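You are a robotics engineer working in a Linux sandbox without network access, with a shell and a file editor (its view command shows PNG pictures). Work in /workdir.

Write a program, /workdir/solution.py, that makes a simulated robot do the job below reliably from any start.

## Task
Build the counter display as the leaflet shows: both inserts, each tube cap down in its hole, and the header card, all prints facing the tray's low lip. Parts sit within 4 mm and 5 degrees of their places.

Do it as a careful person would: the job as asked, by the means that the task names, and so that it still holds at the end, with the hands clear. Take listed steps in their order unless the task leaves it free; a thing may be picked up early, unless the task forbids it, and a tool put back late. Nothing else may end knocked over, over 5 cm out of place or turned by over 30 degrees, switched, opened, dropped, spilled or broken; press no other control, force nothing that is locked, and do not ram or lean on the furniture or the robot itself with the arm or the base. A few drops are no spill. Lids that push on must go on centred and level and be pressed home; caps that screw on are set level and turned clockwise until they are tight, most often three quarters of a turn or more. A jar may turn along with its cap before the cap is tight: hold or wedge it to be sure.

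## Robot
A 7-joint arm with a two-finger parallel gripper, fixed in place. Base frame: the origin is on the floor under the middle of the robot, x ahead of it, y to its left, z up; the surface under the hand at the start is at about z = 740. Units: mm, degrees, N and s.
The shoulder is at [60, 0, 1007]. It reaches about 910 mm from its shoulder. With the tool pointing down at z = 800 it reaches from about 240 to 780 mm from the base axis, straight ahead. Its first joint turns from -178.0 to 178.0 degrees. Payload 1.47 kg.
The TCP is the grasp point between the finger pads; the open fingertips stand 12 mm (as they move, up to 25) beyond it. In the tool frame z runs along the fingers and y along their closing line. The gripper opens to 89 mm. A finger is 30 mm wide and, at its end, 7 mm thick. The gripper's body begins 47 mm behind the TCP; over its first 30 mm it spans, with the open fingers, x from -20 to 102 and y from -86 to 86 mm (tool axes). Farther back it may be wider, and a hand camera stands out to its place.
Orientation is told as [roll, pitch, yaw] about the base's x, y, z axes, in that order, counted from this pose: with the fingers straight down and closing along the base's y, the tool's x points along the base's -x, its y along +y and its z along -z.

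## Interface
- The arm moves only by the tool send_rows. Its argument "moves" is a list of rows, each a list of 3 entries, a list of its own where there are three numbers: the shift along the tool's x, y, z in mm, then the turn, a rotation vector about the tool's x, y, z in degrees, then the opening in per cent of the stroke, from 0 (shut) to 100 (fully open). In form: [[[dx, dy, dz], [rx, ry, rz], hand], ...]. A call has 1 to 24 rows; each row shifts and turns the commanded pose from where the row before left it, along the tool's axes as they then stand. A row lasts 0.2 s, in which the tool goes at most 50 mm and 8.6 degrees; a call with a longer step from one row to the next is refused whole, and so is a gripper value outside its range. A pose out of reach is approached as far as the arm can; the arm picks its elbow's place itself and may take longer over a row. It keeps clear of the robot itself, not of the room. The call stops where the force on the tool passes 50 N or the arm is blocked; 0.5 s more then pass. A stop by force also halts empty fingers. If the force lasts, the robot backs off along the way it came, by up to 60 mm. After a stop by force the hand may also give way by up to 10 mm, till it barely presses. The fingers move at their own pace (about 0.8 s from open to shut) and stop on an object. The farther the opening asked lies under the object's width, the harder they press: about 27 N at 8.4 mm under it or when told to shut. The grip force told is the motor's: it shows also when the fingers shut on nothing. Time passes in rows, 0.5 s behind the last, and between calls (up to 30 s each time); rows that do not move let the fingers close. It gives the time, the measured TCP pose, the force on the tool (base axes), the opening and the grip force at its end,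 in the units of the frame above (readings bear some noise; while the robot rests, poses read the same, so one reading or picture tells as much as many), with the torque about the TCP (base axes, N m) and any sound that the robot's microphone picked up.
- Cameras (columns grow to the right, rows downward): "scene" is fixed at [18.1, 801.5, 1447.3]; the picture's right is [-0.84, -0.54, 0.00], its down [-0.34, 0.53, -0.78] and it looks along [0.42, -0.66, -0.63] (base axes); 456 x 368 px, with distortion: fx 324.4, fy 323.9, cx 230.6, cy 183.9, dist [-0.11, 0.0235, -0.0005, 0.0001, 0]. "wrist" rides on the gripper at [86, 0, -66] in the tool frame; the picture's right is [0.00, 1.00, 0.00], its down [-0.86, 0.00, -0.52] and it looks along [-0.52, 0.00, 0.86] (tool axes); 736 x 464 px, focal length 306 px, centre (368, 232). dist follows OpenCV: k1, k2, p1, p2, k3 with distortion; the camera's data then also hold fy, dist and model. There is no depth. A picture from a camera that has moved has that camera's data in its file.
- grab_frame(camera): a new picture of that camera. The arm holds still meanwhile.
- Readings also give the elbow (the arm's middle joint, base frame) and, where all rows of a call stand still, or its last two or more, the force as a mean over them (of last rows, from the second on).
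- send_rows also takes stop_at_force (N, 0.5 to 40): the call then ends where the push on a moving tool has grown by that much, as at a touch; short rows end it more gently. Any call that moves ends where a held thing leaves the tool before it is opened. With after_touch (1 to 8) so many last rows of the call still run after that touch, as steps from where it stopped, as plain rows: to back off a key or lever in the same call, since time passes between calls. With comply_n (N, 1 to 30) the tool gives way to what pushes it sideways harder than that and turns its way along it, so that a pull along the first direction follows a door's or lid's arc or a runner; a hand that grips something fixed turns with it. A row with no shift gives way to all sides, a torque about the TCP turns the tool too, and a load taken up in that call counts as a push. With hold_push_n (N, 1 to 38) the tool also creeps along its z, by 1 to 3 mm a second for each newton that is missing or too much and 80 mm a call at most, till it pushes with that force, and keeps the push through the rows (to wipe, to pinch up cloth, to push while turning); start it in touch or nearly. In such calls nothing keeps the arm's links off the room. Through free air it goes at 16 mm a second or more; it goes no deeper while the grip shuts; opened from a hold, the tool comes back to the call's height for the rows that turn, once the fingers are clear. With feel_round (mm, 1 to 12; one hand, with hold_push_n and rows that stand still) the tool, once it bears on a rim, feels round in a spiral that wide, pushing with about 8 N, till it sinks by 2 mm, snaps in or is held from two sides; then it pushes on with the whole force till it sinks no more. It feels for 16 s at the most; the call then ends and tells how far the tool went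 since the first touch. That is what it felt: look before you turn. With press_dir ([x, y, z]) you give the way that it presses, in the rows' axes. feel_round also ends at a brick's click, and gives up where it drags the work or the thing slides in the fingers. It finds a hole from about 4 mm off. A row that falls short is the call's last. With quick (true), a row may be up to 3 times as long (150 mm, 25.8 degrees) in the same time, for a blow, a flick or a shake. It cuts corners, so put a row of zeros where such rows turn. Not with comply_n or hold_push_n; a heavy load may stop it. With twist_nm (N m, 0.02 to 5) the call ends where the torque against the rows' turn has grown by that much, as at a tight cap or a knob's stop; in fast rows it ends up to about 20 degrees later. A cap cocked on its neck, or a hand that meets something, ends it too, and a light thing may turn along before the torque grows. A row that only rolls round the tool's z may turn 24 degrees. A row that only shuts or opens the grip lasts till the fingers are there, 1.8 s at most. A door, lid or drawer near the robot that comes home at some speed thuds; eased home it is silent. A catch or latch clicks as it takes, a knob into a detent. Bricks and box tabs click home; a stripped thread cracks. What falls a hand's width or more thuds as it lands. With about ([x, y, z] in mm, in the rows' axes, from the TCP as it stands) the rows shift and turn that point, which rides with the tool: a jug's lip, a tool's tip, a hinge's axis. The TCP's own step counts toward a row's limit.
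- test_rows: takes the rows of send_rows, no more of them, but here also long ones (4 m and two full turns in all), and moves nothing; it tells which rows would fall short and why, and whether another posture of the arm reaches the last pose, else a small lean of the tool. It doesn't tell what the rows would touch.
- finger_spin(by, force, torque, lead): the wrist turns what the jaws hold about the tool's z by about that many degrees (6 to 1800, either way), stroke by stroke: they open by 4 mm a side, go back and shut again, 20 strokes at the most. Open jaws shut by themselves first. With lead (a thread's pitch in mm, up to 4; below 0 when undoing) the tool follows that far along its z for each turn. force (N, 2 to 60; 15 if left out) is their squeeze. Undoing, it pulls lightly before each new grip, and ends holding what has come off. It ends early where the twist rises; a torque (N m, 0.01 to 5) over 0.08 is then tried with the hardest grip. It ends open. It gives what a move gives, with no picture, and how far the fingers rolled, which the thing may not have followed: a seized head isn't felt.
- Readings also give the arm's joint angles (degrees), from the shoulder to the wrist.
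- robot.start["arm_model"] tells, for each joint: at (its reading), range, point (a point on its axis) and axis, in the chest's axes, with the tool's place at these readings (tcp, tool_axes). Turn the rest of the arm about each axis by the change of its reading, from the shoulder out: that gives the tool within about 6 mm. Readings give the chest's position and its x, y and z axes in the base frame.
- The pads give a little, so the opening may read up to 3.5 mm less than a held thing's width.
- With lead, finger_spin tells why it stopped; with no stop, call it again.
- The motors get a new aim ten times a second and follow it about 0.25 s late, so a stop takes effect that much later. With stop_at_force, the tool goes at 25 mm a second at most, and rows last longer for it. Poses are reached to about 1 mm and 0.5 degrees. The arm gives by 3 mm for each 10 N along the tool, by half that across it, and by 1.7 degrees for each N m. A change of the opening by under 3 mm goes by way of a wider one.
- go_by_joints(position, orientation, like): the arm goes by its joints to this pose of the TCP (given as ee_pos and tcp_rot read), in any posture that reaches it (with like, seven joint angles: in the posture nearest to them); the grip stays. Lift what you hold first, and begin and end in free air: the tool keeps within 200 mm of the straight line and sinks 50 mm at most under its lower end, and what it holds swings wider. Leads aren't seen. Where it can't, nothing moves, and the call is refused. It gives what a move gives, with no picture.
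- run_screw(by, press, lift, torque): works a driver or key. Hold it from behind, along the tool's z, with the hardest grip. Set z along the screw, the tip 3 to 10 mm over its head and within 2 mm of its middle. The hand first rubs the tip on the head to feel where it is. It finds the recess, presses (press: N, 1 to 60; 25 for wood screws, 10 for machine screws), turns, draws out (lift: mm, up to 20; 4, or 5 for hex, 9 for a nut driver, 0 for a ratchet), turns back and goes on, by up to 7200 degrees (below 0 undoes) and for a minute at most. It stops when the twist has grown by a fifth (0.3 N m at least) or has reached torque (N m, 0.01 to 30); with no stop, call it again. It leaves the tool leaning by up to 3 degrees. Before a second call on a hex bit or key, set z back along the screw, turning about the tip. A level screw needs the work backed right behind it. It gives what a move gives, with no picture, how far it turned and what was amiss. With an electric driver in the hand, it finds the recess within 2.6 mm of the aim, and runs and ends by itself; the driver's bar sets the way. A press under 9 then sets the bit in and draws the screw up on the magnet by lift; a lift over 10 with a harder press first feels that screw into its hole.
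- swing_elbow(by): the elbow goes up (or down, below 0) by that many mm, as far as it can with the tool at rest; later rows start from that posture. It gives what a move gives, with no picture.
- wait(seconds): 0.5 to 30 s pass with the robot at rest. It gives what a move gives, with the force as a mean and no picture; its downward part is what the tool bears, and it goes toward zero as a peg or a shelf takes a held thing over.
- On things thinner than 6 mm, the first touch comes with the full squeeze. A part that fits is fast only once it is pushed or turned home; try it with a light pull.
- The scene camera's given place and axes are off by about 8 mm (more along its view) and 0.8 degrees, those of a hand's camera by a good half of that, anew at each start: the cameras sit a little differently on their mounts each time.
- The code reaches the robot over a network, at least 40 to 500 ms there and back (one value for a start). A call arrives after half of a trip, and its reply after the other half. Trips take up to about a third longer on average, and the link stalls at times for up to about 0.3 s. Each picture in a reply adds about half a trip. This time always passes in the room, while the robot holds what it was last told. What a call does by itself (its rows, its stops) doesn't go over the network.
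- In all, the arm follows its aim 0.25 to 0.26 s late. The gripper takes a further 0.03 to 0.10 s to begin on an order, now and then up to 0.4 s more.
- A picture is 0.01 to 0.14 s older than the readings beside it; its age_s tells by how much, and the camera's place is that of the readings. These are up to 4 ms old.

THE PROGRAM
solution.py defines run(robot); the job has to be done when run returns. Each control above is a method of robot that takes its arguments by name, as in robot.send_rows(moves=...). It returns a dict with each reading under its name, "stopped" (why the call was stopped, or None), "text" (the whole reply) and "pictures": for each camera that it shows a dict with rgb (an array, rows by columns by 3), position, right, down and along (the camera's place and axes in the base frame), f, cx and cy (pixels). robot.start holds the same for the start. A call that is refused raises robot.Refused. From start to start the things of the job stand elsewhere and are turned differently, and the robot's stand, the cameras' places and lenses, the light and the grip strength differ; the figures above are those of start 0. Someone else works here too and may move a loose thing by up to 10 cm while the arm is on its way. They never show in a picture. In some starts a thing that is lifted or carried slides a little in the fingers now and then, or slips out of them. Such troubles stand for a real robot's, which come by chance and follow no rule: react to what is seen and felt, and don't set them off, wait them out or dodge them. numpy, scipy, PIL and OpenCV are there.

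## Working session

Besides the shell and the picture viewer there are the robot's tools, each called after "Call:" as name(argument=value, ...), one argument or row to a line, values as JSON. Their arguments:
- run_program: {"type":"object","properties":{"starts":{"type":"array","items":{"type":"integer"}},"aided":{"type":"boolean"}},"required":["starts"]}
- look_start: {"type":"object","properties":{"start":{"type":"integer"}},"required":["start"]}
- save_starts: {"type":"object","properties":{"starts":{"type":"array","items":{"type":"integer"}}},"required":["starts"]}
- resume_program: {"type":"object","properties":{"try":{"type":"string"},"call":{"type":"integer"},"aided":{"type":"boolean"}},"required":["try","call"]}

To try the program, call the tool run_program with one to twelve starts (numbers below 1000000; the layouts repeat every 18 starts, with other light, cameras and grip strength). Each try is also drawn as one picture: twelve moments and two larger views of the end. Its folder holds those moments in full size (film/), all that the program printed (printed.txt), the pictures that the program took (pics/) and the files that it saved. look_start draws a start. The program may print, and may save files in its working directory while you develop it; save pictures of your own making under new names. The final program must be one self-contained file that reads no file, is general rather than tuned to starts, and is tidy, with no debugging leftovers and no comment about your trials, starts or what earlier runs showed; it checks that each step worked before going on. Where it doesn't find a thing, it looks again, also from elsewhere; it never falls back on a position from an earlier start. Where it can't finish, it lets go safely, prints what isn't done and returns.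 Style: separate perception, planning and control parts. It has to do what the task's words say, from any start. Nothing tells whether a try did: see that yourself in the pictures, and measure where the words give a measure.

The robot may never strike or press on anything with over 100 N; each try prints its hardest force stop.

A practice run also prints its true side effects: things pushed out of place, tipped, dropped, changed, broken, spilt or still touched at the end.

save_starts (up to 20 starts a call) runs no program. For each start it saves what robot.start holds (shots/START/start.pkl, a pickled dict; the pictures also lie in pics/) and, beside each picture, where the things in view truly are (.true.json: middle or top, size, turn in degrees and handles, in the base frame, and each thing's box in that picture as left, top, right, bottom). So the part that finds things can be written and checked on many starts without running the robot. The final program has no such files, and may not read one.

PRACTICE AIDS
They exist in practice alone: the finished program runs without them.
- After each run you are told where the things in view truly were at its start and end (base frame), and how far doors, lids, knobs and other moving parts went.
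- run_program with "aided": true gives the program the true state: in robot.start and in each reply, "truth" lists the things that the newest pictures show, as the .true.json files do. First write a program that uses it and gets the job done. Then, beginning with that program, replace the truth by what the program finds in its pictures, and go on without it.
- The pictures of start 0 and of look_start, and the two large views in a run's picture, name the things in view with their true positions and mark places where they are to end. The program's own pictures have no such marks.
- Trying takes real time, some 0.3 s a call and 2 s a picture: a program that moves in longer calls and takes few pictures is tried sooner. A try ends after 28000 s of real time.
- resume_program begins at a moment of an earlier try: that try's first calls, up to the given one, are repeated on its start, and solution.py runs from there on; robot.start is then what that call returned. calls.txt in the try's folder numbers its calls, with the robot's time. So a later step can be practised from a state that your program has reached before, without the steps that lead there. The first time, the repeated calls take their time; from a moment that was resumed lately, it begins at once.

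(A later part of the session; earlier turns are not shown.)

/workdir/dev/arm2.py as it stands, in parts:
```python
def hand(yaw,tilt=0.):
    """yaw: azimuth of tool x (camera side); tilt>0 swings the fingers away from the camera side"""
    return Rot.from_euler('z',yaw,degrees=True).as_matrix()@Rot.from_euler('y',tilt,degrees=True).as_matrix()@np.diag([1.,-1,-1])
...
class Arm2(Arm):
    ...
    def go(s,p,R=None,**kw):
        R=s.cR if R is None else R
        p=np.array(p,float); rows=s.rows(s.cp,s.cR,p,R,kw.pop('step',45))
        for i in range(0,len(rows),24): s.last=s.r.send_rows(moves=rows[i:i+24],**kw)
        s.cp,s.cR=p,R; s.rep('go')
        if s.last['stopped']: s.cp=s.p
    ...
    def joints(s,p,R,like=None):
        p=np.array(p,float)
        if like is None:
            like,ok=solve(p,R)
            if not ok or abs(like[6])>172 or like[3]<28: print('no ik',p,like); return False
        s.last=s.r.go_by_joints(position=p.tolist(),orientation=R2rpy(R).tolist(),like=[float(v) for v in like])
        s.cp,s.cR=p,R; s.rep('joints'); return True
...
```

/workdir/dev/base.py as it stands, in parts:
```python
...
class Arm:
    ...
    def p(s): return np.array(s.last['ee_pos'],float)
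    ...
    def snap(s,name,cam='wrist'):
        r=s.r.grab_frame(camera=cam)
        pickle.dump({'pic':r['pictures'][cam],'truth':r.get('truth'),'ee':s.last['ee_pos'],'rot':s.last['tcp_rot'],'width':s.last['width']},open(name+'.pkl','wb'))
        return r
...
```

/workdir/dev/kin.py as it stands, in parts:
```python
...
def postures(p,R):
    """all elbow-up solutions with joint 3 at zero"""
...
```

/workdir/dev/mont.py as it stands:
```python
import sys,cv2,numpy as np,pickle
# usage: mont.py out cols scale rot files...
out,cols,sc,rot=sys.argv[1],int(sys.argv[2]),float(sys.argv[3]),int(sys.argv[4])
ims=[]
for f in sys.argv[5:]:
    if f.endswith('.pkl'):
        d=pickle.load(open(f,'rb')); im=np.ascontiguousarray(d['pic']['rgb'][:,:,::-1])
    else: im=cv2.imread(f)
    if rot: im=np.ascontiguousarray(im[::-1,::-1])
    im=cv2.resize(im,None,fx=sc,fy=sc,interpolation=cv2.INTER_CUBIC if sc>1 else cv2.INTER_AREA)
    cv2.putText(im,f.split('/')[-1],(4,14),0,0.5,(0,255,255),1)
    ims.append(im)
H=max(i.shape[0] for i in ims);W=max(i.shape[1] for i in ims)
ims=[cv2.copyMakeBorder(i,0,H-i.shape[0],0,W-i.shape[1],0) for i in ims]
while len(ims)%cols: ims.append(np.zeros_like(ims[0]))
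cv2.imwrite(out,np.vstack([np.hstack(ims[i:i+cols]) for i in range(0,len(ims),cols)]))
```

View /workdir/view/m.png

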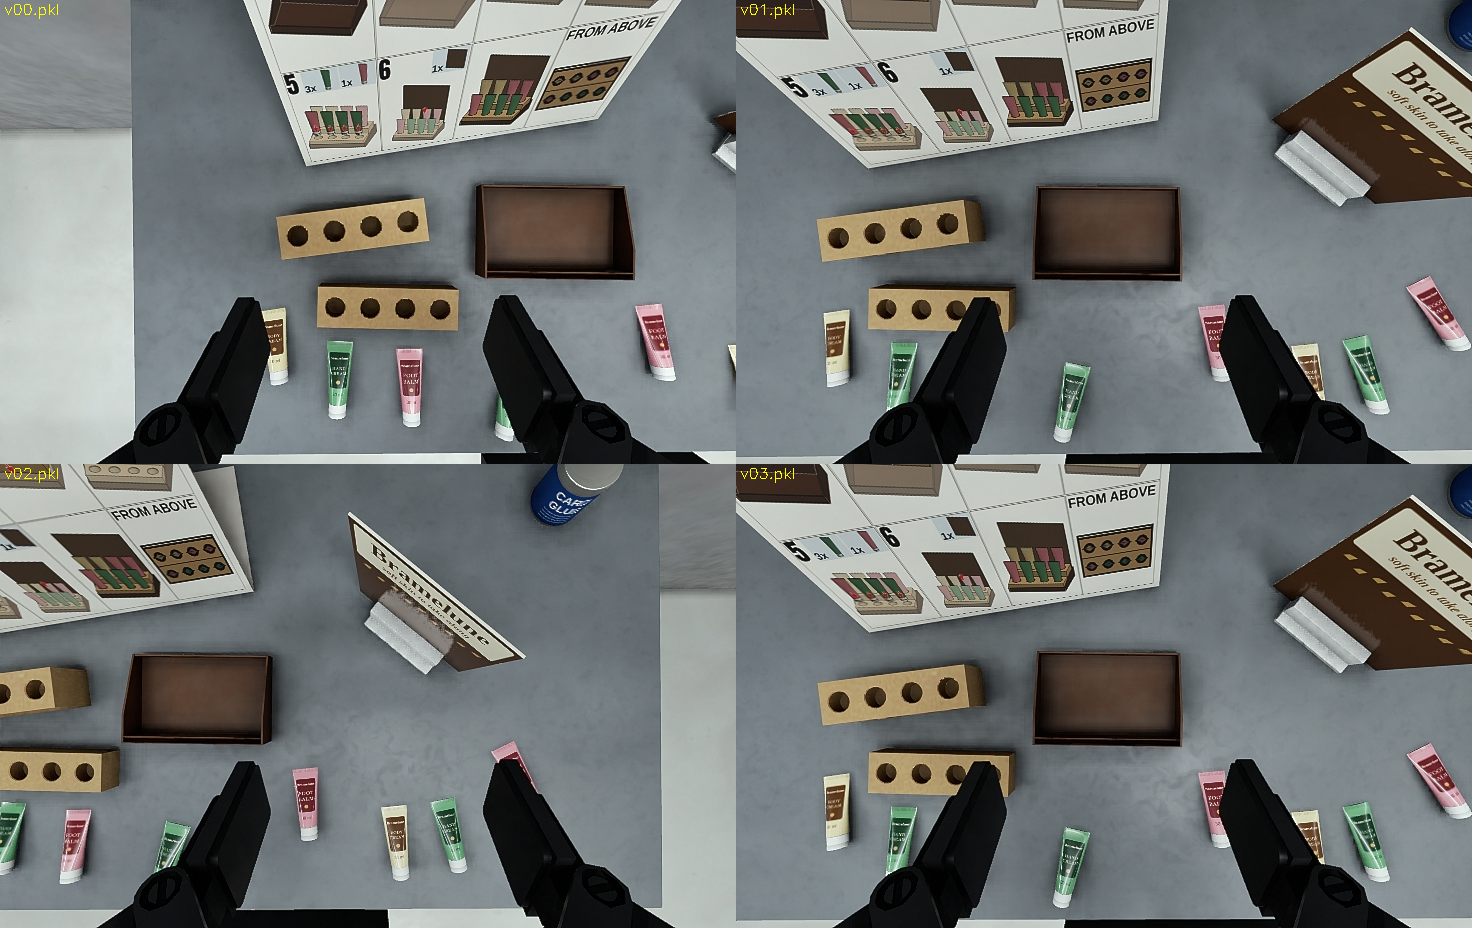

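```bash
cd /workdir; python3 - <<'E'
import pickle,glob
for s in (0,5,16):
    T={}
    for f in sorted(glob.glob(f'runs/005_start{s}/v*.pkl')):
        d=pickle.load(open(f,'rb'))
        for t in d['truth']:
            if 'tube' not in t['name']: T[t['name']]=t
    for t in T.values(): print(s,{k:v for k,v in t.items() if k!='box'})
    for f in sorted(glob.glob(f'runs/005_start{s}/v*.pkl')):
        d=pickle.load(open(f,'rb'))
        if s==0: print(f[-7:],d['ee'],d['rot'],d['width'],[round(v) for v in d['pic']['position']])
print(pickle.load(open('dev/cal005.pkl','rb')))
E
ls runs runs/008_start0 | head -80; cat dev/meas.py
```

```text
0 {'name': 'display tray', 'centre': [526.0, 145.0, 759.0], 'size': [198.0, 127.0, 38.0], 'yaw': 89.0, 'tilt': 0, 'foot_top_z': [740.0, 778.0]}
0 {'name': 'tall display insert', 'centre': [532.0, 418.0, 767.0], 'size': [189.0, 55.0, 54.0], 'yaw': 97.0, 'tilt': 0, 'foot_top_z': [740.0, 794.0]}
0 {'name': 'low display insert', 'centre': [425.0, 373.0, 756.0], 'size': [189.0, 55.0, 32.0], 'yaw': -92.0, 'tilt': 0, 'foot_top_z': [740.0, 772.0]}
0 {'name': 'header card', 'centre': [622.0, -160.0, 848.0], 'size': [189.0, 3.0, 200.0], 'yaw': -130.0, 'tilt': 2, 'foot_top_z': [748.0, 948.0]}
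0 {'name': 'display leaflet', 'centre': [749.0, 293.0, 873.0], 'size': [420.0, 193.0, 265.0], 'yaw': -81.0, 'tilt': 0, 'foot_top_z': [740.0, 1005.0]}
0 {'name': 'slotted block', 'centre': [624.0, -162.0, 757.0], 'size': [120.0, 70.0, 34.0], 'yaw': -130.0, 'tilt': 0, 'foot_top_z': [740.0, 774.0]}
v00.pkl [486.3, 394.7, 1068.9] [0.2, 31.1, -179.9] 88.6 [525, 396, 1170]
v01.pkl [485.6, 145.5, 1069.3] [0.1, 31.1, 179.9] 88.6 [524, 145, 1171]
v02.pkl [485.7, -105.1, 1088.7] [-0.2, 31.3, -180.0] 88.6 [524, -105, 1190]
v03.pkl [486.4, 145.1, 1069.2] [0.0, 31.3, -179.8] 88.6 [525, 145, 1171]
v04.pkl [507.7, 144.5, 883.2] [-0.1, 21.3, -179.9] 88.6 [563, 145, 976]
v05.pkl [526.1, 148.3, 884.6] [-0.1, 10.9, -90.0] 88.6 [526, 221, 966]
v06.pkl [526.1, 141.7, 884.2] [0.2, 11.0, 90.2] 88.6 [526, 69, 966]
v07.pkl [527.8, 145.1, 838.3] [-0.1, 0.3, 179.8] 88.6 [613, 145, 905]
v08.pkl [526.0, 143.6, 838.3] [-0.2, 0.2, 90.2] 88.6 [525, 58, 905]
v09.pkl [525.8, 146.7, 838.2] [0.1, 0.2, -90.2] 88.6 [525, 233, 905]
v10.pkl [465.3, 395.6, 915.0] [0.0, 21.3, -179.7] 88.6 [521, 396, 1008]
v11.pkl [471.3, 407.3, 914.5] [-0.2, 11.0, -60.3] 88.6 [435, 470, 996]
v12.pkl [485.2, 384.0, 915.3] [0.1, 11.2, 120.0] 88.6 [520, 322, 997]
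v13.pkl [411.5, 373.3, 834.6] [-0.1, 11.2, -180.0] 88.6 [482, 373, 916]
v14.pkl [423.3, 373.0, 835.4] [-0.1, 0.1, -10.0] 88.6 [338, 388, 902]
v15.pkl [530.3, 418.5, 846.4] [-0.1, 0.1, -10.0] 88.6 [445, 434, 913]
v16.pkl [486.3, 144.7, 1069.3] [0.3, 31.1, -179.8] 88.6 [525, 145, 1171]
v17.pkl [486.3, 144.7, 1069.3] [0.3, 31.1, -179.8] 88.6 [525, 145, 1171]
v18.pkl [572.6, -74.7, 1058.5] [0.0, -3.9, -60.1] 88.6 [526, 4, 1119]
v19.pkl [607.3, -77.8, 1064.9] [-0.1, 0.0, -80.1] 88.6 [592, 7, 1131]
5 {'name': 'display tray', 'centre': [498.0, 141.0, 759.0], 'size': [198.0, 127.0, 38.0], 'yaw': -28.0, 'tilt': 0, 'foot_top_z': [740.0, 778.0]}
5 {'name': 'tall display insert', 'centre': [578.0, 474.0, 767.0], 'size': [189.0, 55.0, 54.0], 'yaw': -84.0, 'tilt': 0, 'foot_top_z': [740.0, 794.0]}
5 {'name': 'low display insert', 'centre': [476.0, 383.0, 756.0], 'size': [189.0, 55.0, 32.0], 'yaw': -96.0, 'tilt': 0, 'foot_top_z': [740.0, 772.0]}
5 {'name': 'header card', 'centre': [494.0, -116.0, 848.0], 'size': [189.0, 3.0, 200.0], 'yaw': -90.0, 'tilt': 2, 'foot_top_z': [748.0, 948.0]}
5 {'name': 'display leaflet', 'centre': [773.0, 399.0, 873.0], 'size': [420.0, 193.0, 265.0], 'yaw': -86.0, 'tilt': 0, 'foot_top_z': [740.0, 1005.0]}
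5 {'name': 'slotted block', 'centre': [497.0, -116.0, 757.0], 'size': [120.0, 70.0, 34.0], 'yaw': -90.0, 'tilt': 0, 'foot_top_z': [740.0, 774.0]}
16 {'name': 'display tray', 'centre': [678.0, -25.0, 759.0], 'size': [198.0, 127.0, 38.0], 'yaw': 3.0, 'tilt': 0, 'foot_top_z': [740.0, 778.0]}
16 {'name': 'tall display insert', 'centre': [671.0, 322.0, 767.0], 'size': [189.0, 55.0, 54.0], 'yaw': -98.0, 'tilt': 0, 'foot_top_z': [740.0, 794.0]}
16 {'name': 'low display insert', 'centre': [573.0, 308.0, 756.0], 'size': [189.0, 55.0, 32.0], 'yaw': -83.0, 'tilt': 0, 'foot_top_z': [740.0, 772.0]}
16 {'name': 'header card', 'centre': [684.0, -212.0, 848.0], 'size': [189.0, 3.0, 200.0], 'yaw': -73.0, 'tilt': 2, 'foot_top_z': [748.0, 948.0]}
16 {'name': 'display leaflet', 'centre': [901.0, 223.0, 873.0], 'size': [420.0, 193.0, 265.0], 'yaw': -88.0, 'tilt': 0, 'foot_top_z': [740.0, 1005.0]}
16 {'name': 'slotted block', 'centre': [687.0, -211.0, 757.0], 'size': [120.0, 70.0, 34.0], 'yaw': -73.0, 'tilt': 0, 'foot_top_z': [740.0, 774.0]}
{0: array([-2.27035829e+00, -3.04246645e+00, -1.12225616e+01, -1.46221637e-01,
       -3.18266917e-01,  4.74384560e-01, -2.12431425e-07,  5.26026972e+02,
        1.44509743e+02,  8.87724827e+01,  5.31184430e+02,  4.17717791e+02,
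        9.68284220e+01,  4.24045116e+02,  3.72932270e+02, -9.17557491e+01,
        1.88996802e+02,  5.49127217e+01,  5.33302280e+01,  3.13281224e+01,
        4.69113072e+01,  1.33305507e+01,  1.98209381e+02,  1.26810864e+02,
        3.74497845e+01,  1.92928412e+01,  2.46537077e+01,  7.40364951e+02]), 5: array([-1.46432689e+00, -2.61046978e+00, -1.08012559e+01, -1.35667569e-01,
       -3.53902759e-02,  5.78019626e-01, -1.64121382e-07,  4.99266509e+02,
        1.40404808e+02, -2.76256866e+01,  5.78877752e+02,  4.73851162e+02,
       -8.36503210e+01,  4.76931071e+02,  3.82512797e+02, -9.62551197e+01,
        1.88946773e+02,  5.48894963e+01,  5.32867662e+01,  3.09069279e+01,
        4.69036839e+01,  1.33230387e+01,  1.98146935e+02,  1.27124135e+02,
        3.69506120e+01,  1.89654151e+01,  2.33042439e+01,  7.41120605e+02]), 16: array([ 2.94021049e+00,  5.27632909e-02, -8.12896792e+00, -1.15273891e-01,
        1.22750419e-01,  2.03353478e-01, -3.94133537e-07,  6.78549168e+02,
       -2.52454190e+01,  3.04497580e+00,  6.71740745e+02,  3.22618510e+02,
       -9.77088791e+01,  5.73951313e+02,  3.08678911e+02, -8.25220711e+01,
        1.89149429e+02,  5.49994085e+01,  5.30991855e+01,  3.12147774e+01,
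        4.68551170e+01,  1.30561252e+01,  1.97742544e+02,  1.26629044e+02,
        3.69408807e+01,  1.93670726e+01,  2.25932508e+01,  7.39678418e+02])}
runs:
002_start1
003_start0
004_start0
005_start0
005_start16
005_start5
006_start0
007_start0
008_start0

runs/008_start0:
calls.txt
film
film.png
pics
printed.txt
solution.py
t00.pkl
t01.pkl
t02.pkl
t03.pkl
t04.pkl
t05.pkl
t06.pkl
t07.pkl
t08.pkl
t09.pkl
t10.pkl
t11.pkl
t12.pkl
t13.pkl
t14.pkl
t15.pkl
t16.pkl
t17.pkl
t18.pkl
t19.pkl
t20.pkl
t21.pkl
t22.pkl
t23.pkl
t24.pkl
t25.pkl
t26.pkl
t27.pkl
t28.pkl
t29.pkl
t30.pkl
t31.pkl
t32.pkl
t33.pkl
t34.pkl
t35.pkl
t36.pkl
t37.pkl
t38.pkl
t39.pkl
t40.pkl
t41.pkl
t42.pkl
import sys;sys.path.insert(0,'dev')
from geo import *
cal=pickle.load(open('dev/cal005.pkl','rb'));x=cal[0];he=x[:7];z0=x[-1]
def rect(v,he,O,A,B,ra,rb,s,gam=1,grid=5):
    a,b=np.meshgrid(np.arange(ra[0],ra[1],1/s),np.arange(rb[1],rb[0],-1/s))
    u=v.proj(O+a[...,None]*A+b[...,None]*B,he).astype(np.float32)
    im=cv2.remap(v.rgb[:,:,::-1],u[...,0],u[...,1],cv2.INTER_CUBIC)
    im=np.clip((im/255.)**gam*255*(1.3 if gam<1 else 1),0,255).astype(np.uint8).copy()
    for k in range(int(np.ceil(ra[0]/grid))*grid,int(ra[1]),grid):
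        c=int((k-ra[0])*s);cv2.line(im,(c,0),(c,12),(0,255,255),1);cv2.putText(im,str(k),(c-8,24),0,.35,(0,255,255))
    for k in range(int(np.ceil(rb[0]/grid))*grid,int(rb[1]),grid):
        c=int((rb[1]-k)*s);cv2.line(im,(0,c),(12,c),(0,255,255),1);cv2.putText(im,str(k),(14,c+4),0,.35,(0,255,255))
    return im
if __name__=='__main__':
    q=x[7:10];R=Rot.from_euler('z',q[2],degrees=True).as_matrix();O=np.array([q[0],q[1],z0])
    ims=[]
    for f in ['runs/003_start0/h.pkl','runs/003_start0/i.pkl','runs/003_start0/g.pkl','runs/005_start0/v07.pkl','runs/005_start0/v04.pkl']:
        v=V(f)
        ims.append(np.vstack([rect(v,he,O+[0,0,37.6],R[:,0],R[:,1],(-104,-74),(42,68),12,.6),rect(v,he,O+[0,0,19.6],R[:,0],R[:,1],(-104,-74),(-68,-50),12,.6)]))
        for z,rg in ((37.6,(48,66)),(19.6,(-66,-54))):
            y=np.arange(*rg,.25);P=O+[0,0,z]+y[:,None,None]*R[:,1]+np.arange(-60,60,1.)[None,:,None]*R[:,0]
            pr=v.sample(v.proj(P,he)).mean(1)[:,0];g=np.gradient(pr)
            print(f,z,[(float(y[i]),round(float(g[i]),1)) for i in range(1,len(y)-1) if abs(g[i])>.7 and abs(g[i])>=abs(g[i-1]) and abs(g[i])>abs(g[i+1])])
        y=np.arange(-102,-90,.25);P=O+[0,0,37.6]+y[:,None,None]*R[:,0]+np.arange(28,50,1.)[None,:,None]*R[:,1]
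        pr=v.sample(v.proj(P,he)).mean(1)[:,0];g=np.gradient(pr)
        print(f,'side',[(float(y[i]),round(float(g[i]),1)) for i in range(1,len(y)-1) if abs(g[i])>.7 and abs(g[i])>=abs(g[i-1]) and abs(g[i])>abs(g[i+1])])
    top=np.hstack(ims)
    t=[]
    for f in ['runs/003_start0/k.pkl','runs/003_start0/l.pkl','runs/005_start0/v13.pkl']:
        v=V(f);a=np.array([np.cos(np.radians(8)),0,-np.sin(np.radians(8))])
        t.append(rect(v,he,np.array([309,340,748.]),a,np.array([0,1.,0]),(-60,60),(-30,30),5,1,10))
    cv2.imwrite('view/a.png',np.vstack([top,np.hstack(t)]))
```

```bash
cd /workdir; python3 dev/mont.py view/m.png 3 0.7 0 runs/005_start5/v0[0-2].pkl runs/005_start16/v0[0-2].pkl runs/005_start0/v1[6-9].pkl runs/005_start5/v1[67].pkl
```

```text
(no output)
```

View /workdir/view/m.png

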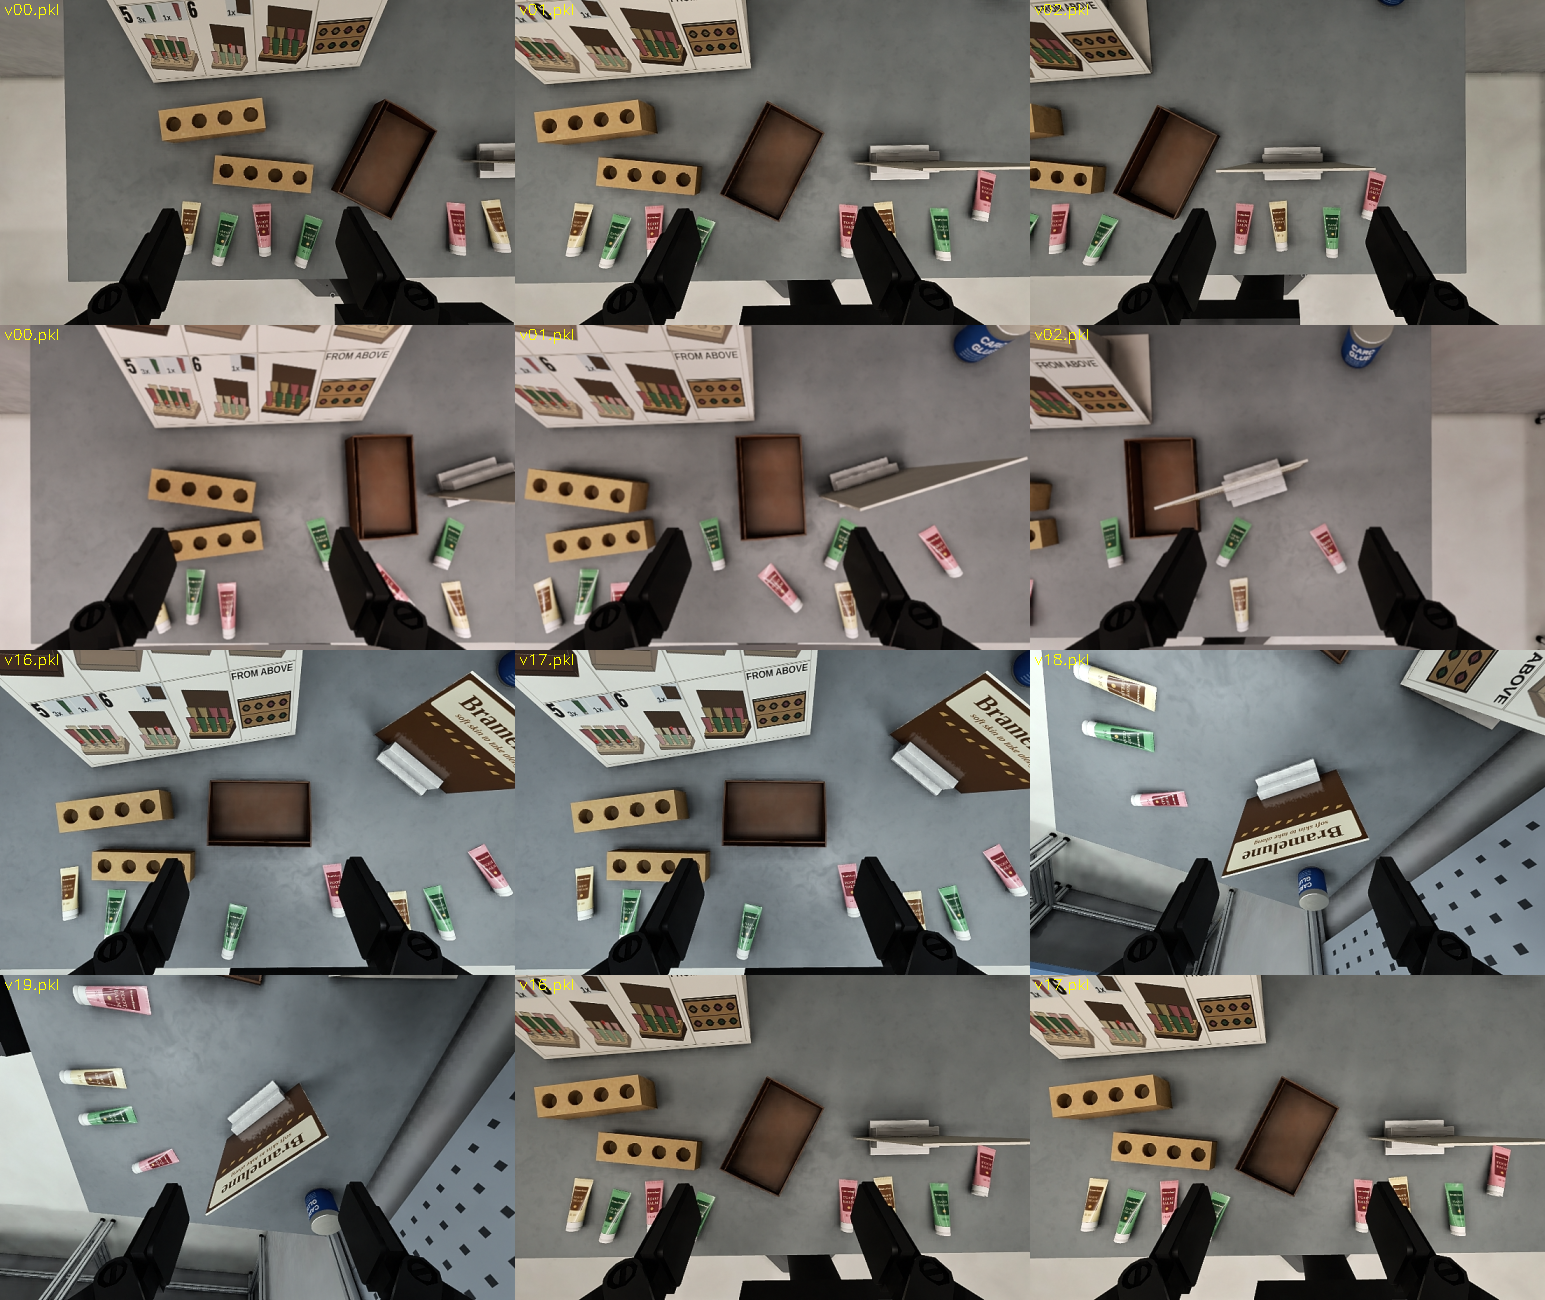

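```bash
cd /workdir; cat dev/base.py dev/kin.py dev/arm2.py > solution.py; cat >> solution.py <<'E'
def pick(p,R):
    S=[q for q in postures(np.array(p,float),R) if q[5]>0 and abs(q[4])<150]; return S[0]
def run(robot):
    a=Arm2(robot); a.verbose=False
    a.go(a.p+[0,0,1100-a.p[2]])
    for k,(az,r,z,tl) in enumerate([(-25,350,1170,-31),(10,350,1170,-31),(45,350,1170,-31),(42,520,1170,-38),(10,500,1170,-38),(-22,480,1170,-38)]):
        R=hand(az,tl); c=np.array([60+r*np.cos(np.radians(az)),r*np.sin(np.radians(az)),z]); p=c-R@[86,0,-66]
        try: a.joints(p,R,pick(p,R))
        except robot.Refused as e: print('REFUSED',k,e); a.go(p,R)
        if np.linalg.norm(a.p-p)>1: print('off',k,a.p-p)
        a.snap('s%d'%k,'wrist')
E
python3 - <<'E'
exec(open('/workdir/solution.py').read())
for k,(az,r,z,tl) in enumerate([(-25,350,1170,-31),(10,350,1170,-31),(45,350,1170,-31),(42,520,1170,-38),(10,500,1170,-38),(-22,480,1170,-38)]):
    R=hand(az,tl); c=np.array([60+r*np.cos(np.radians(az)),r*np.sin(np.radians(az)),z]); p=c-R@[86,0,-66]
    print(p.round(),pick(p,R).round())
E
```

```text
[ 341. -131. 1069.] [-25. -61.   0. 156.  -0.  54.  -0.]
[ 366.   54. 1069.] [ 10. -61.   0. 156.  -0.  54.   0.]
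[ 279.  219. 1069.] [ 45. -61.   0. 156.   0.  54.  -0.]
[ 426.  330. 1065.] [ 42. -22.   0. 139.   0.  25.  -0.]
[ 526.   82. 1065.] [ 10. -26.   0. 142.  -0.  26.   0.]
[ 480. -170. 1065.] [-22. -30.   0. 145.  -0.  27.   0.]
```

Call:
run_program(
  starts=[19,20,21,22,24,25,26,27,28],
  aided=true,
)

```text
start 19: the program ran to its end; ended at 13 s after 13 calls; force stops 0; side effects: none; picture: runs/009_start19/film.png
truly, at the start (base frame, mm): display tray middle [490.0, 58.0, 759.0], turned -180.0 degrees; tall display insert middle [679.0, 194.0, 767.0], turned -177.0 degrees; low display insert middle [650.0, 477.0, 756.0], turned -45.0 degrees; header card middle [776.0, -182.0, 848.0], turned -109.0 degrees; body cream travel tube middle [445.0, 466.0, 748.0], turned -97.0 degrees; body cream travel tube middle [534.0, -137.0, 748.0], turned -81.0 degrees; foot balm travel tube middle [463.0, 342.0, 748.0], turned -87.0 degrees; foot balm travel tube middle [563.0, -285.0, 748.0], turned -90.0 degrees; foot balm travel tube middle [521.0, -57.0, 748.0], turned -85.0 degrees; hand cream travel tube middle [587.0, 295.0, 748.0], turned -128.0 degrees; hand cream travel tube middle [443.0, -231.0, 748.0], turned -119.0 degrees; hand cream travel tube middle [456.0, 261.0, 748.0], turned -63.0 degrees
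truly, at the end (base frame, mm): display tray middle [490.0, 58.0, 759.0], turned -180.0 degrees; tall display insert middle [679.0, 194.0, 767.0], turned -177.0 degrees; low display insert middle [650.0, 477.0, 756.0], turned -45.0 degrees; header card middle [776.0, -182.0, 848.0], turned -109.0 degrees; body cream travel tube middle [445.0, 466.0, 748.0], turned -97.0 degrees; body cream travel tube middle [534.0, -137.0, 748.0], turned -81.0 degrees; foot balm travel tube middle [463.0, 342.0, 748.0], turned -87.0 degrees; foot balm travel tube middle [563.0, -285.0, 748.0], turned -90.0 degrees; foot balm travel tube middle [521.0, -57.0, 748.0], turned -85.0 degrees; hand cream travel tube middle [587.0, 295.0, 748.0], turned -128.0 degrees; hand cream travel tube middle [443.0, -231.0, 748.0], turned -119.0 degrees; hand cream travel tube middle [456.0, 261.0, 748.0], turned -63.0 degrees; slotted block middle [779.0, -183.0, 757.0], turned -109.0 degrees
off 4 [0.11914525 0.98790091 0.25559662]

start 20: the program ran to its end; ended at 16 s after 13 calls; force stops 0; side effects: none; picture: runs/009_start20/film.png
truly, at the start (base frame, mm): display tray middle [635.0, 79.0, 759.0], turned 100.0 degrees; tall display insert middle [730.0, 349.0, 767.0], turned 101.0 degrees; low display insert middle [606.0, 310.0, 756.0], turned -74.0 degrees; header card middle [594.0, -248.0, 848.0], turned -99.0 degrees; body cream travel tube middle [543.0, 479.0, 748.0], turned -89.0 degrees; body cream travel tube middle [434.0, -193.0, 748.0], turned -97.0 degrees; foot balm travel tube middle [437.0, 269.0, 748.0], turned -92.0 degrees; foot balm travel tube middle [440.0, -358.0, 748.0], turned -120.0 degrees; foot balm travel tube middle [441.0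, -76.0, 748.0], turned -103.0 degrees; hand cream travel tube middle [464.0, 331.0, 748.0], turned -91.0 degrees; hand cream travel tube middle [482.0, -265.0, 748.0], turned -97.0 degrees; hand cream travel tube middle [458.0, 150.0, 748.0], turned -60.0 degrees
truly, at the end (base frame, mm): display tray middle [635.0, 79.0, 759.0], turned 100.0 degrees; tall display insert middle [730.0, 349.0, 767.0], turned 101.0 degrees; low display insert middle [606.0, 310.0, 756.0], turned -74.0 degrees; header card middle [594.0, -248.0, 848.0], turned -99.0 degrees; body cream travel tube middle [543.0, 479.0, 748.0], turned -89.0 degrees; body cream travel tube middle [434.0, -193.0, 748.0], turned -97.0 degrees; foot balm travel tube middle [437.0, 269.0, 748.0], turned -92.0 degrees; foot balm travel tube middle [440.0, -358.0, 748.0], turned -120.0 degrees; foot balm travel tube middle [441.0, -76.0, 748.0], turned -103.0 degrees; hand cream travel tube middle [464.0, 331.0, 748.0], turned -91.0 degrees; hand cream travel tube middle [482.0, -265.0, 748.0], turned -97.0 degrees; hand cream travel tube middle [458.0, 150.0, 748.0], turned -60.0 degrees; slotted block middle [597.0, -249.0, 757.0], turned -99.0 degrees
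off 4 [-0.48085475 -1.11209909  0.05559662]

start 21: the program ran to its end; ended at 19 s after 13 calls; force stops 0; side effects: none; picture: runs/009_start21/film.png
truly, at the start (base frame, mm): display tray middle [622.0, 218.0, 759.0], turned -79.0 degrees; tall display insert middle [711.0, 469.0, 767.0], turned -69.0 degrees; low display insert middle [572.0, 551.0, 756.0], turned 73.0 degrees; header card middle [753.0, -16.0, 848.0], turned -101.0 degrees; body cream travel tube middle [446.0, 608.0, 748.0], turned -98.0 degrees; body cream travel tube middle [496.0, -30.0, 748.0], turned -84.0 degrees; foot balm travel tube middle [430.0, 430.0, 748.0], turned -105.0 degrees; foot balm travel tube middle [472.0, -212.0, 748.0], turned -100.0 degrees; foot balm travel tube middle [500.0, 49.0, 748.0], turned -103.0 degrees; hand cream travel tube middle [429.0, 507.0, 748.0], turned -76.0 degrees; hand cream travel tube middle [443.0, -111.0, 748.0], turned -72.0 degrees; hand cream travel tube middle [434.0, 312.0, 748.0], turned -61.0 degrees
truly, at the end (base frame, mm): display tray middle [622.0, 218.0, 759.0], turned -79.0 degrees; tall display insert middle [711.0, 469.0, 767.0], turned -69.0 degrees; low display insert middle [572.0, 551.0, 756.0], turned 73.0 degrees; header card middle [753.0, -16.0, 848.0], turned -101.0 degrees; body cream travel tube middle [446.0, 608.0, 748.0], turned -98.0 degrees; body cream travel tube middle [496.0, -30.0, 748.0], turned -84.0 degrees; foot balm travel tube middle [430.0, 430.0, 748.0], turned -105.0 degrees; foot balm travel tube middle [472.0, -212.0, 748.0], turned -100.0 degrees; foot balm travel tube middle [500.0, 49.0, 748.0], turned -103.0 degrees; hand cream travel tube middle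 [429.0, 507.0, 748.0], turned -76.0 degrees; hand cream travel tube middle [443.0, -111.0, 748.0], turned -72.0 degrees; hand cream travel tube middle [434.0, 312.0, 748.0], turned -61.0 degrees; slotted block middle [756.0, -16.0, 757.0], turned -101.0 degrees

start 22: the program ran to its end; ended at 14 s after 13 calls; force stops 0; side effects: none; picture: runs/009_start22/film.png
truly, at the start (base frame, mm): display tray middle [552.0, 208.0, 759.0], turned 101.0 degrees; tall display insert middle [565.0, 435.0, 767.0], turned -92.0 degrees; low display insert middle [485.0, 445.0, 756.0], turned -91.0 degrees; header card middle [614.0, -45.0, 848.0], turned -85.0 degrees; body cream travel tube middle [353.0, 565.0, 748.0], turned -103.0 degrees; body cream travel tube middle [484.0, -3.0, 748.0], turned -77.0 degrees; foot balm travel tube middle [378.0, 375.0, 748.0], turned -94.0 degrees; foot balm travel tube middle [431.0, -253.0, 748.0], turned -79.0 degrees; foot balm travel tube middle [334.0, 58.0, 748.0], turned -100.0 degrees; hand cream travel tube middle [362.0, 470.0, 748.0], turned -94.0 degrees; hand cream travel tube middle [444.0, -94.0, 748.0], turned -115.0 degrees; hand cream travel tube middle [349.0, 228.0, 748.0], turned -74.0 degrees
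truly, at the end (base frame, mm): display tray middle [552.0, 208.0, 759.0], turned 101.0 degrees; tall display insert middle [565.0, 435.0, 767.0], turned -92.0 degrees; low display insert middle [485.0, 445.0, 756.0], turned -91.0 degrees; header card middle [614.0, -45.0, 848.0], turned -85.0 degrees; body cream travel tube middle [353.0, 565.0, 748.0], turned -103.0 degrees; body cream travel tube middle [484.0, -3.0, 748.0], turned -77.0 degrees; foot balm travel tube middle [378.0, 375.0, 748.0], turned -94.0 degrees; foot balm travel tube middle [431.0, -253.0, 748.0], turned -79.0 degrees; foot balm travel tube middle [334.0, 58.0, 748.0], turned -100.0 degrees; hand cream travel tube middle [362.0, 470.0, 748.0], turned -94.0 degrees; hand cream travel tube middle [444.0, -94.0, 748.0], turned -115.0 degrees; hand cream travel tube middle [349.0, 228.0, 748.0], turned -74.0 degrees; slotted block middle [617.0, -45.0, 757.0], turned -85.0 degrees
off 0 [-0.30566829 -0.27164336 -1.13368371]

start 24: the program ran to its end; ended at 16 s after 13 calls; force stops 0; side effects: none; picture: runs/009_start24/film.png
truly, at the start (base frame, mm): display tray middle [559.0, 149.0, 759.0], turned -112.0 degrees; tall display insert middle [601.0, 387.0, 767.0], turned 115.0 degrees; low display insert middle [464.0, 401.0, 756.0], turned -105.0 degrees; header card middle [464.0, -135.0, 848.0], turned -90.0 degrees; body cream travel tube middle [432.0, 573.0, 748.0], turned -88.0 degrees; body cream travel tube middle [346.0, -87.0, 748.0], turned -99.0 degrees; foot balm travel tube middle [318.0, 378.0, 748.0], turned -97.0 degrees; foot balm travel tube middle [348.0, -266.0, 748.0], turned -90.0 degrees; foot balm travel tube middle [326.0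, 96.0, 748.0], turned -121.0 degrees; hand cream travel tube middle [322.0, 469.0, 748.0], turned -77.0 degrees; hand cream travel tube middle [359.0, -182.0, 748.0], turned -92.0 degrees; hand cream travel tube middle [317.0, 218.0, 748.0], turned -105.0 degrees; slotted block middle [467.0, -135.0, 757.0], turned -90.0 degrees
truly, at the end (base frame, mm): display tray middle [559.0, 149.0, 759.0], turned -112.0 degrees; tall display insert middle [601.0, 387.0, 767.0], turned 115.0 degrees; low display insert middle [464.0, 401.0, 756.0], turned -105.0 degrees; header card middle [464.0, -135.0, 848.0], turned -90.0 degrees; body cream travel tube middle [432.0, 573.0, 748.0], turned -88.0 degrees; body cream travel tube middle [346.0, -87.0, 748.0], turned -99.0 degrees; foot balm travel tube middle [318.0, 378.0, 748.0], turned -97.0 degrees; foot balm travel tube middle [348.0, -266.0, 748.0], turned -90.0 degrees; foot balm travel tube middle [326.0, 96.0, 748.0], turned -121.0 degrees; hand cream travel tube middle [322.0, 469.0, 748.0], turned -77.0 degrees; hand cream travel tube middle [359.0, -182.0, 748.0], turned -92.0 degrees; hand cream travel tube middle [317.0, 218.0, 748.0], turned -105.0 degrees; slotted block middle [467.0, -135.0, 757.0], turned -90.0 degrees

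start 25: the program ran to its end; ended at 18 s after 13 calls; force stops 0; side effects: none; picture: runs/009_start25/film.png
truly, at the start (base frame, mm): display tray middle [526.0, 82.0, 759.0], turned 164.0 degrees; tall display insert middle [601.0, 305.0, 767.0], turned -88.0 degrees; low display insert middle [554.0, 538.0, 756.0], turned 98.0 degrees; header card middle [716.0, -153.0, 848.0], turned -91.0 degrees; body cream travel tube middle [405.0, 515.0, 748.0], turned -86.0 degrees; body cream travel tube middle [434.0, -144.0, 748.0], turned -82.0 degrees; foot balm travel tube middle [424.0, 338.0, 748.0], turned -84.0 degrees; foot balm travel tube middle [431.0, -293.0, 748.0], turned -89.0 degrees; foot balm travel tube middle [404.0, -64.0, 748.0], turned -96.0 degrees; hand cream travel tube middle [412.0, 424.0, 748.0], turned -87.0 degrees; hand cream travel tube middle [414.0, -231.0, 748.0], turned -92.0 degrees; hand cream travel tube middle [444.0, 235.0, 748.0], turned -90.0 degrees
truly, at the end (base frame, mm): display tray middle [526.0, 82.0, 759.0], turned 164.0 degrees; tall display insert middle [601.0, 305.0, 767.0], turned -88.0 degrees; low display insert middle [554.0, 538.0, 756.0], turned 98.0 degrees; header card middle [716.0, -153.0, 848.0], turned -91.0 degrees; body cream travel tube middle [405.0, 515.0, 748.0], turned -86.0 degrees; body cream travel tube middle [434.0, -144.0, 748.0], turned -82.0 degrees; foot balm travel tube middle [424.0, 338.0, 748.0], turned -84.0 degrees; foot balm travel tube middle [431.0, -293.0, 748.0], turned -89.0 degrees; foot balm travel tube middle [404.0, -64.0, 748.0], turned -96.0 degrees; hand cream travel tube middle [412.0, 424.0, 748.0], turned -87.0 degrees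; hand cream travel tube middle [414.0, -231.0, 748.0], turned -92.0 degrees; hand cream travel tube middle [444.0, 235.0, 748.0], turned -90.0 degrees; slotted block middle [719.0, -153.0, 757.0], turned -91.0 degrees
off 4 [-0.18085475  0.98790091  0.05559662]

start 26: the program ran to its end; ended at 15 s after 13 calls; force stops 0; side effects: none; picture: runs/009_start26/film.png
truly, at the start (base frame, mm): display tray middle [660.0, 84.0, 759.0], turned 88.0 degrees; tall display insert middle [740.0, 408.0, 767.0], turned 88.0 degrees; low display insert middle [650.0, 321.0, 756.0], turned 99.0 degrees; header card middle [717.0, -153.0, 848.0], turned -83.0 degrees; body cream travel tube middle [571.0, 477.0, 748.0], turned -106.0 degrees; body cream travel tube middle [554.0, -135.0, 748.0], turned -97.0 degrees; foot balm travel tube middle [506.0, 339.0, 748.0], turned -94.0 degrees; foot balm travel tube middle [504.0, -318.0, 748.0], turned -116.0 degrees; foot balm travel tube middle [516.0, 63.0, 748.0], turned -91.0 degrees; hand cream travel tube middle [509.0, 400.0, 748.0], turned -92.0 degrees; hand cream travel tube middle [592.0, -217.0, 748.0], turned -60.0 degrees; hand cream travel tube middle [508.0, 213.0, 748.0], turned -118.0 degrees; slotted block middle [720.0, -153.0, 757.0], turned -83.0 degrees
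truly, at the end (base frame, mm): display tray middle [660.0, 84.0, 759.0], turned 88.0 degrees; tall display insert middle [740.0, 408.0, 767.0], turned 88.0 degrees; low display insert middle [650.0, 321.0, 756.0], turned 99.0 degrees; header card middle [717.0, -153.0, 848.0], turned -83.0 degrees; body cream travel tube middle [571.0, 477.0, 748.0], turned -106.0 degrees; body cream travel tube middle [554.0, -135.0, 748.0], turned -97.0 degrees; foot balm travel tube middle [506.0, 339.0, 748.0], turned -94.0 degrees; foot balm travel tube middle [504.0, -318.0, 748.0], turned -116.0 degrees; foot balm travel tube middle [516.0, 63.0, 748.0], turned -91.0 degrees; hand cream travel tube middle [509.0, 400.0, 748.0], turned -92.0 degrees; hand cream travel tube middle [592.0, -217.0, 748.0], turned -60.0 degrees; hand cream travel tube middle [508.0, 213.0, 748.0], turned -118.0 degrees; slotted block middle [720.0, -153.0, 757.0], turned -83.0 degrees

start 27: the program ran to its end; ended at 12 s after 13 calls; force stops 0; side effects: none; picture: runs/009_start27/film.png
truly, at the start (base frame, mm): display tray middle [516.0, 209.0, 759.0], turned 21.0 degrees; tall display insert middle [664.0, 458.0, 767.0], turned -99.0 degrees; low display insert middle [563.0, 567.0, 756.0], turned -83.0 degrees; header card middle [617.0, -57.0, 848.0], turned -101.0 degrees; body cream travel tube middle [400.0, 599.0, 748.0], turned -97.0 degrees; body cream travel tube middle [424.0, -33.0, 748.0], turned -78.0 degrees; foot balm travel tube middle [400.0, 425.0, 748.0], turned -91.0 degrees; foot balm travel tube middle [461.0, -209.0, 748.0], turned -100.0 degrees; foot balm travel tube middle [447.0, 65.0, 748.0], turned -85.0 degrees; hand cream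 travel tube middle [448.0, 523.0, 748.0], turned -98.0 degrees; hand cream travel tube middle [472.0, -130.0, 748.0], turned -89.0 degrees; hand cream travel tube middle [430.0, 348.0, 748.0], turned -92.0 degrees
truly, at the end (base frame, mm): display tray middle [516.0, 209.0, 759.0], turned 21.0 degrees; header card middle [617.0, -57.0, 848.0], turned -101.0 degrees; body cream travel tube middle [400.0, 599.0, 748.0], turned -97.0 degrees; body cream travel tube middle [424.0, -33.0, 748.0], turned -78.0 degrees; foot balm travel tube middle [461.0, -209.0, 748.0], turned -100.0 degrees; foot balm travel tube middle [447.0, 65.0, 748.0], turned -85.0 degrees; hand cream travel tube middle [472.0, -130.0, 748.0], turned -89.0 degrees; hand cream travel tube middle [430.0, 348.0, 748.0], turned -92.0 degrees; slotted block middle [620.0, -58.0, 757.0], turned -101.0 degrees

start 28: the program ran to its end; ended at 13 s after 13 calls; force stops 0; side effects: none; picture: runs/009_start28/film.png
truly, at the start (base frame, mm): display tray middle [614.0, 148.0, 759.0], turned 176.0 degrees; tall display insert middle [745.0, 378.0, 767.0], turned 93.0 degrees; low display insert middle [635.0, 501.0, 756.0], turned -92.0 degrees; header card middle [730.0, -160.0, 848.0], turned -103.0 degrees; body cream travel tube middle [491.0, 563.0, 748.0], turned -91.0 degrees; body cream travel tube middle [479.0, -91.0, 748.0], turned -100.0 degrees; foot balm travel tube middle [494.0, 372.0, 748.0], turned -96.0 degrees; foot balm travel tube middle [613.0, -287.0, 748.0], turned -59.0 degrees; foot balm travel tube middle [628.0, 1.0, 748.0], turned -89.0 degrees; hand cream travel tube middle [503.0, 478.0, 748.0], turned -103.0 degrees; hand cream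 travel tube middle [565.0, -201.0, 748.0], turned -91.0 degrees; hand cream travel tube middle [533.0, 304.0, 748.0], turned -97.0 degrees
truly, at the end (base frame, mm): display tray middle [614.0, 148.0, 759.0], turned 176.0 degrees; tall display insert middle [745.0, 378.0, 767.0], turned 93.0 degrees; low display insert middle [635.0, 501.0, 756.0], turned -92.0 degrees; header card middle [730.0, -160.0, 848.0], turned -103.0 degrees; body cream travel tube middle [479.0, -91.0, 748.0], turned -100.0 degrees; foot balm travel tube middle [613.0, -287.0, 748.0], turned -59.0 degrees; foot balm travel tube middle [628.0, 1.0, 748.0], turned -89.0 degrees; hand cream travel tube middle [565.0, -201.0, 748.0], turned -91.0 degrees; hand cream travel tube middle [533.0, 304.0, 748.0], turned -97.0 degrees; slotted block middle [733.0, -160.0, 757.0], turned -103.0 degrees
off 4 [ 0.21914525 -1.01209909  0.35559662]
```

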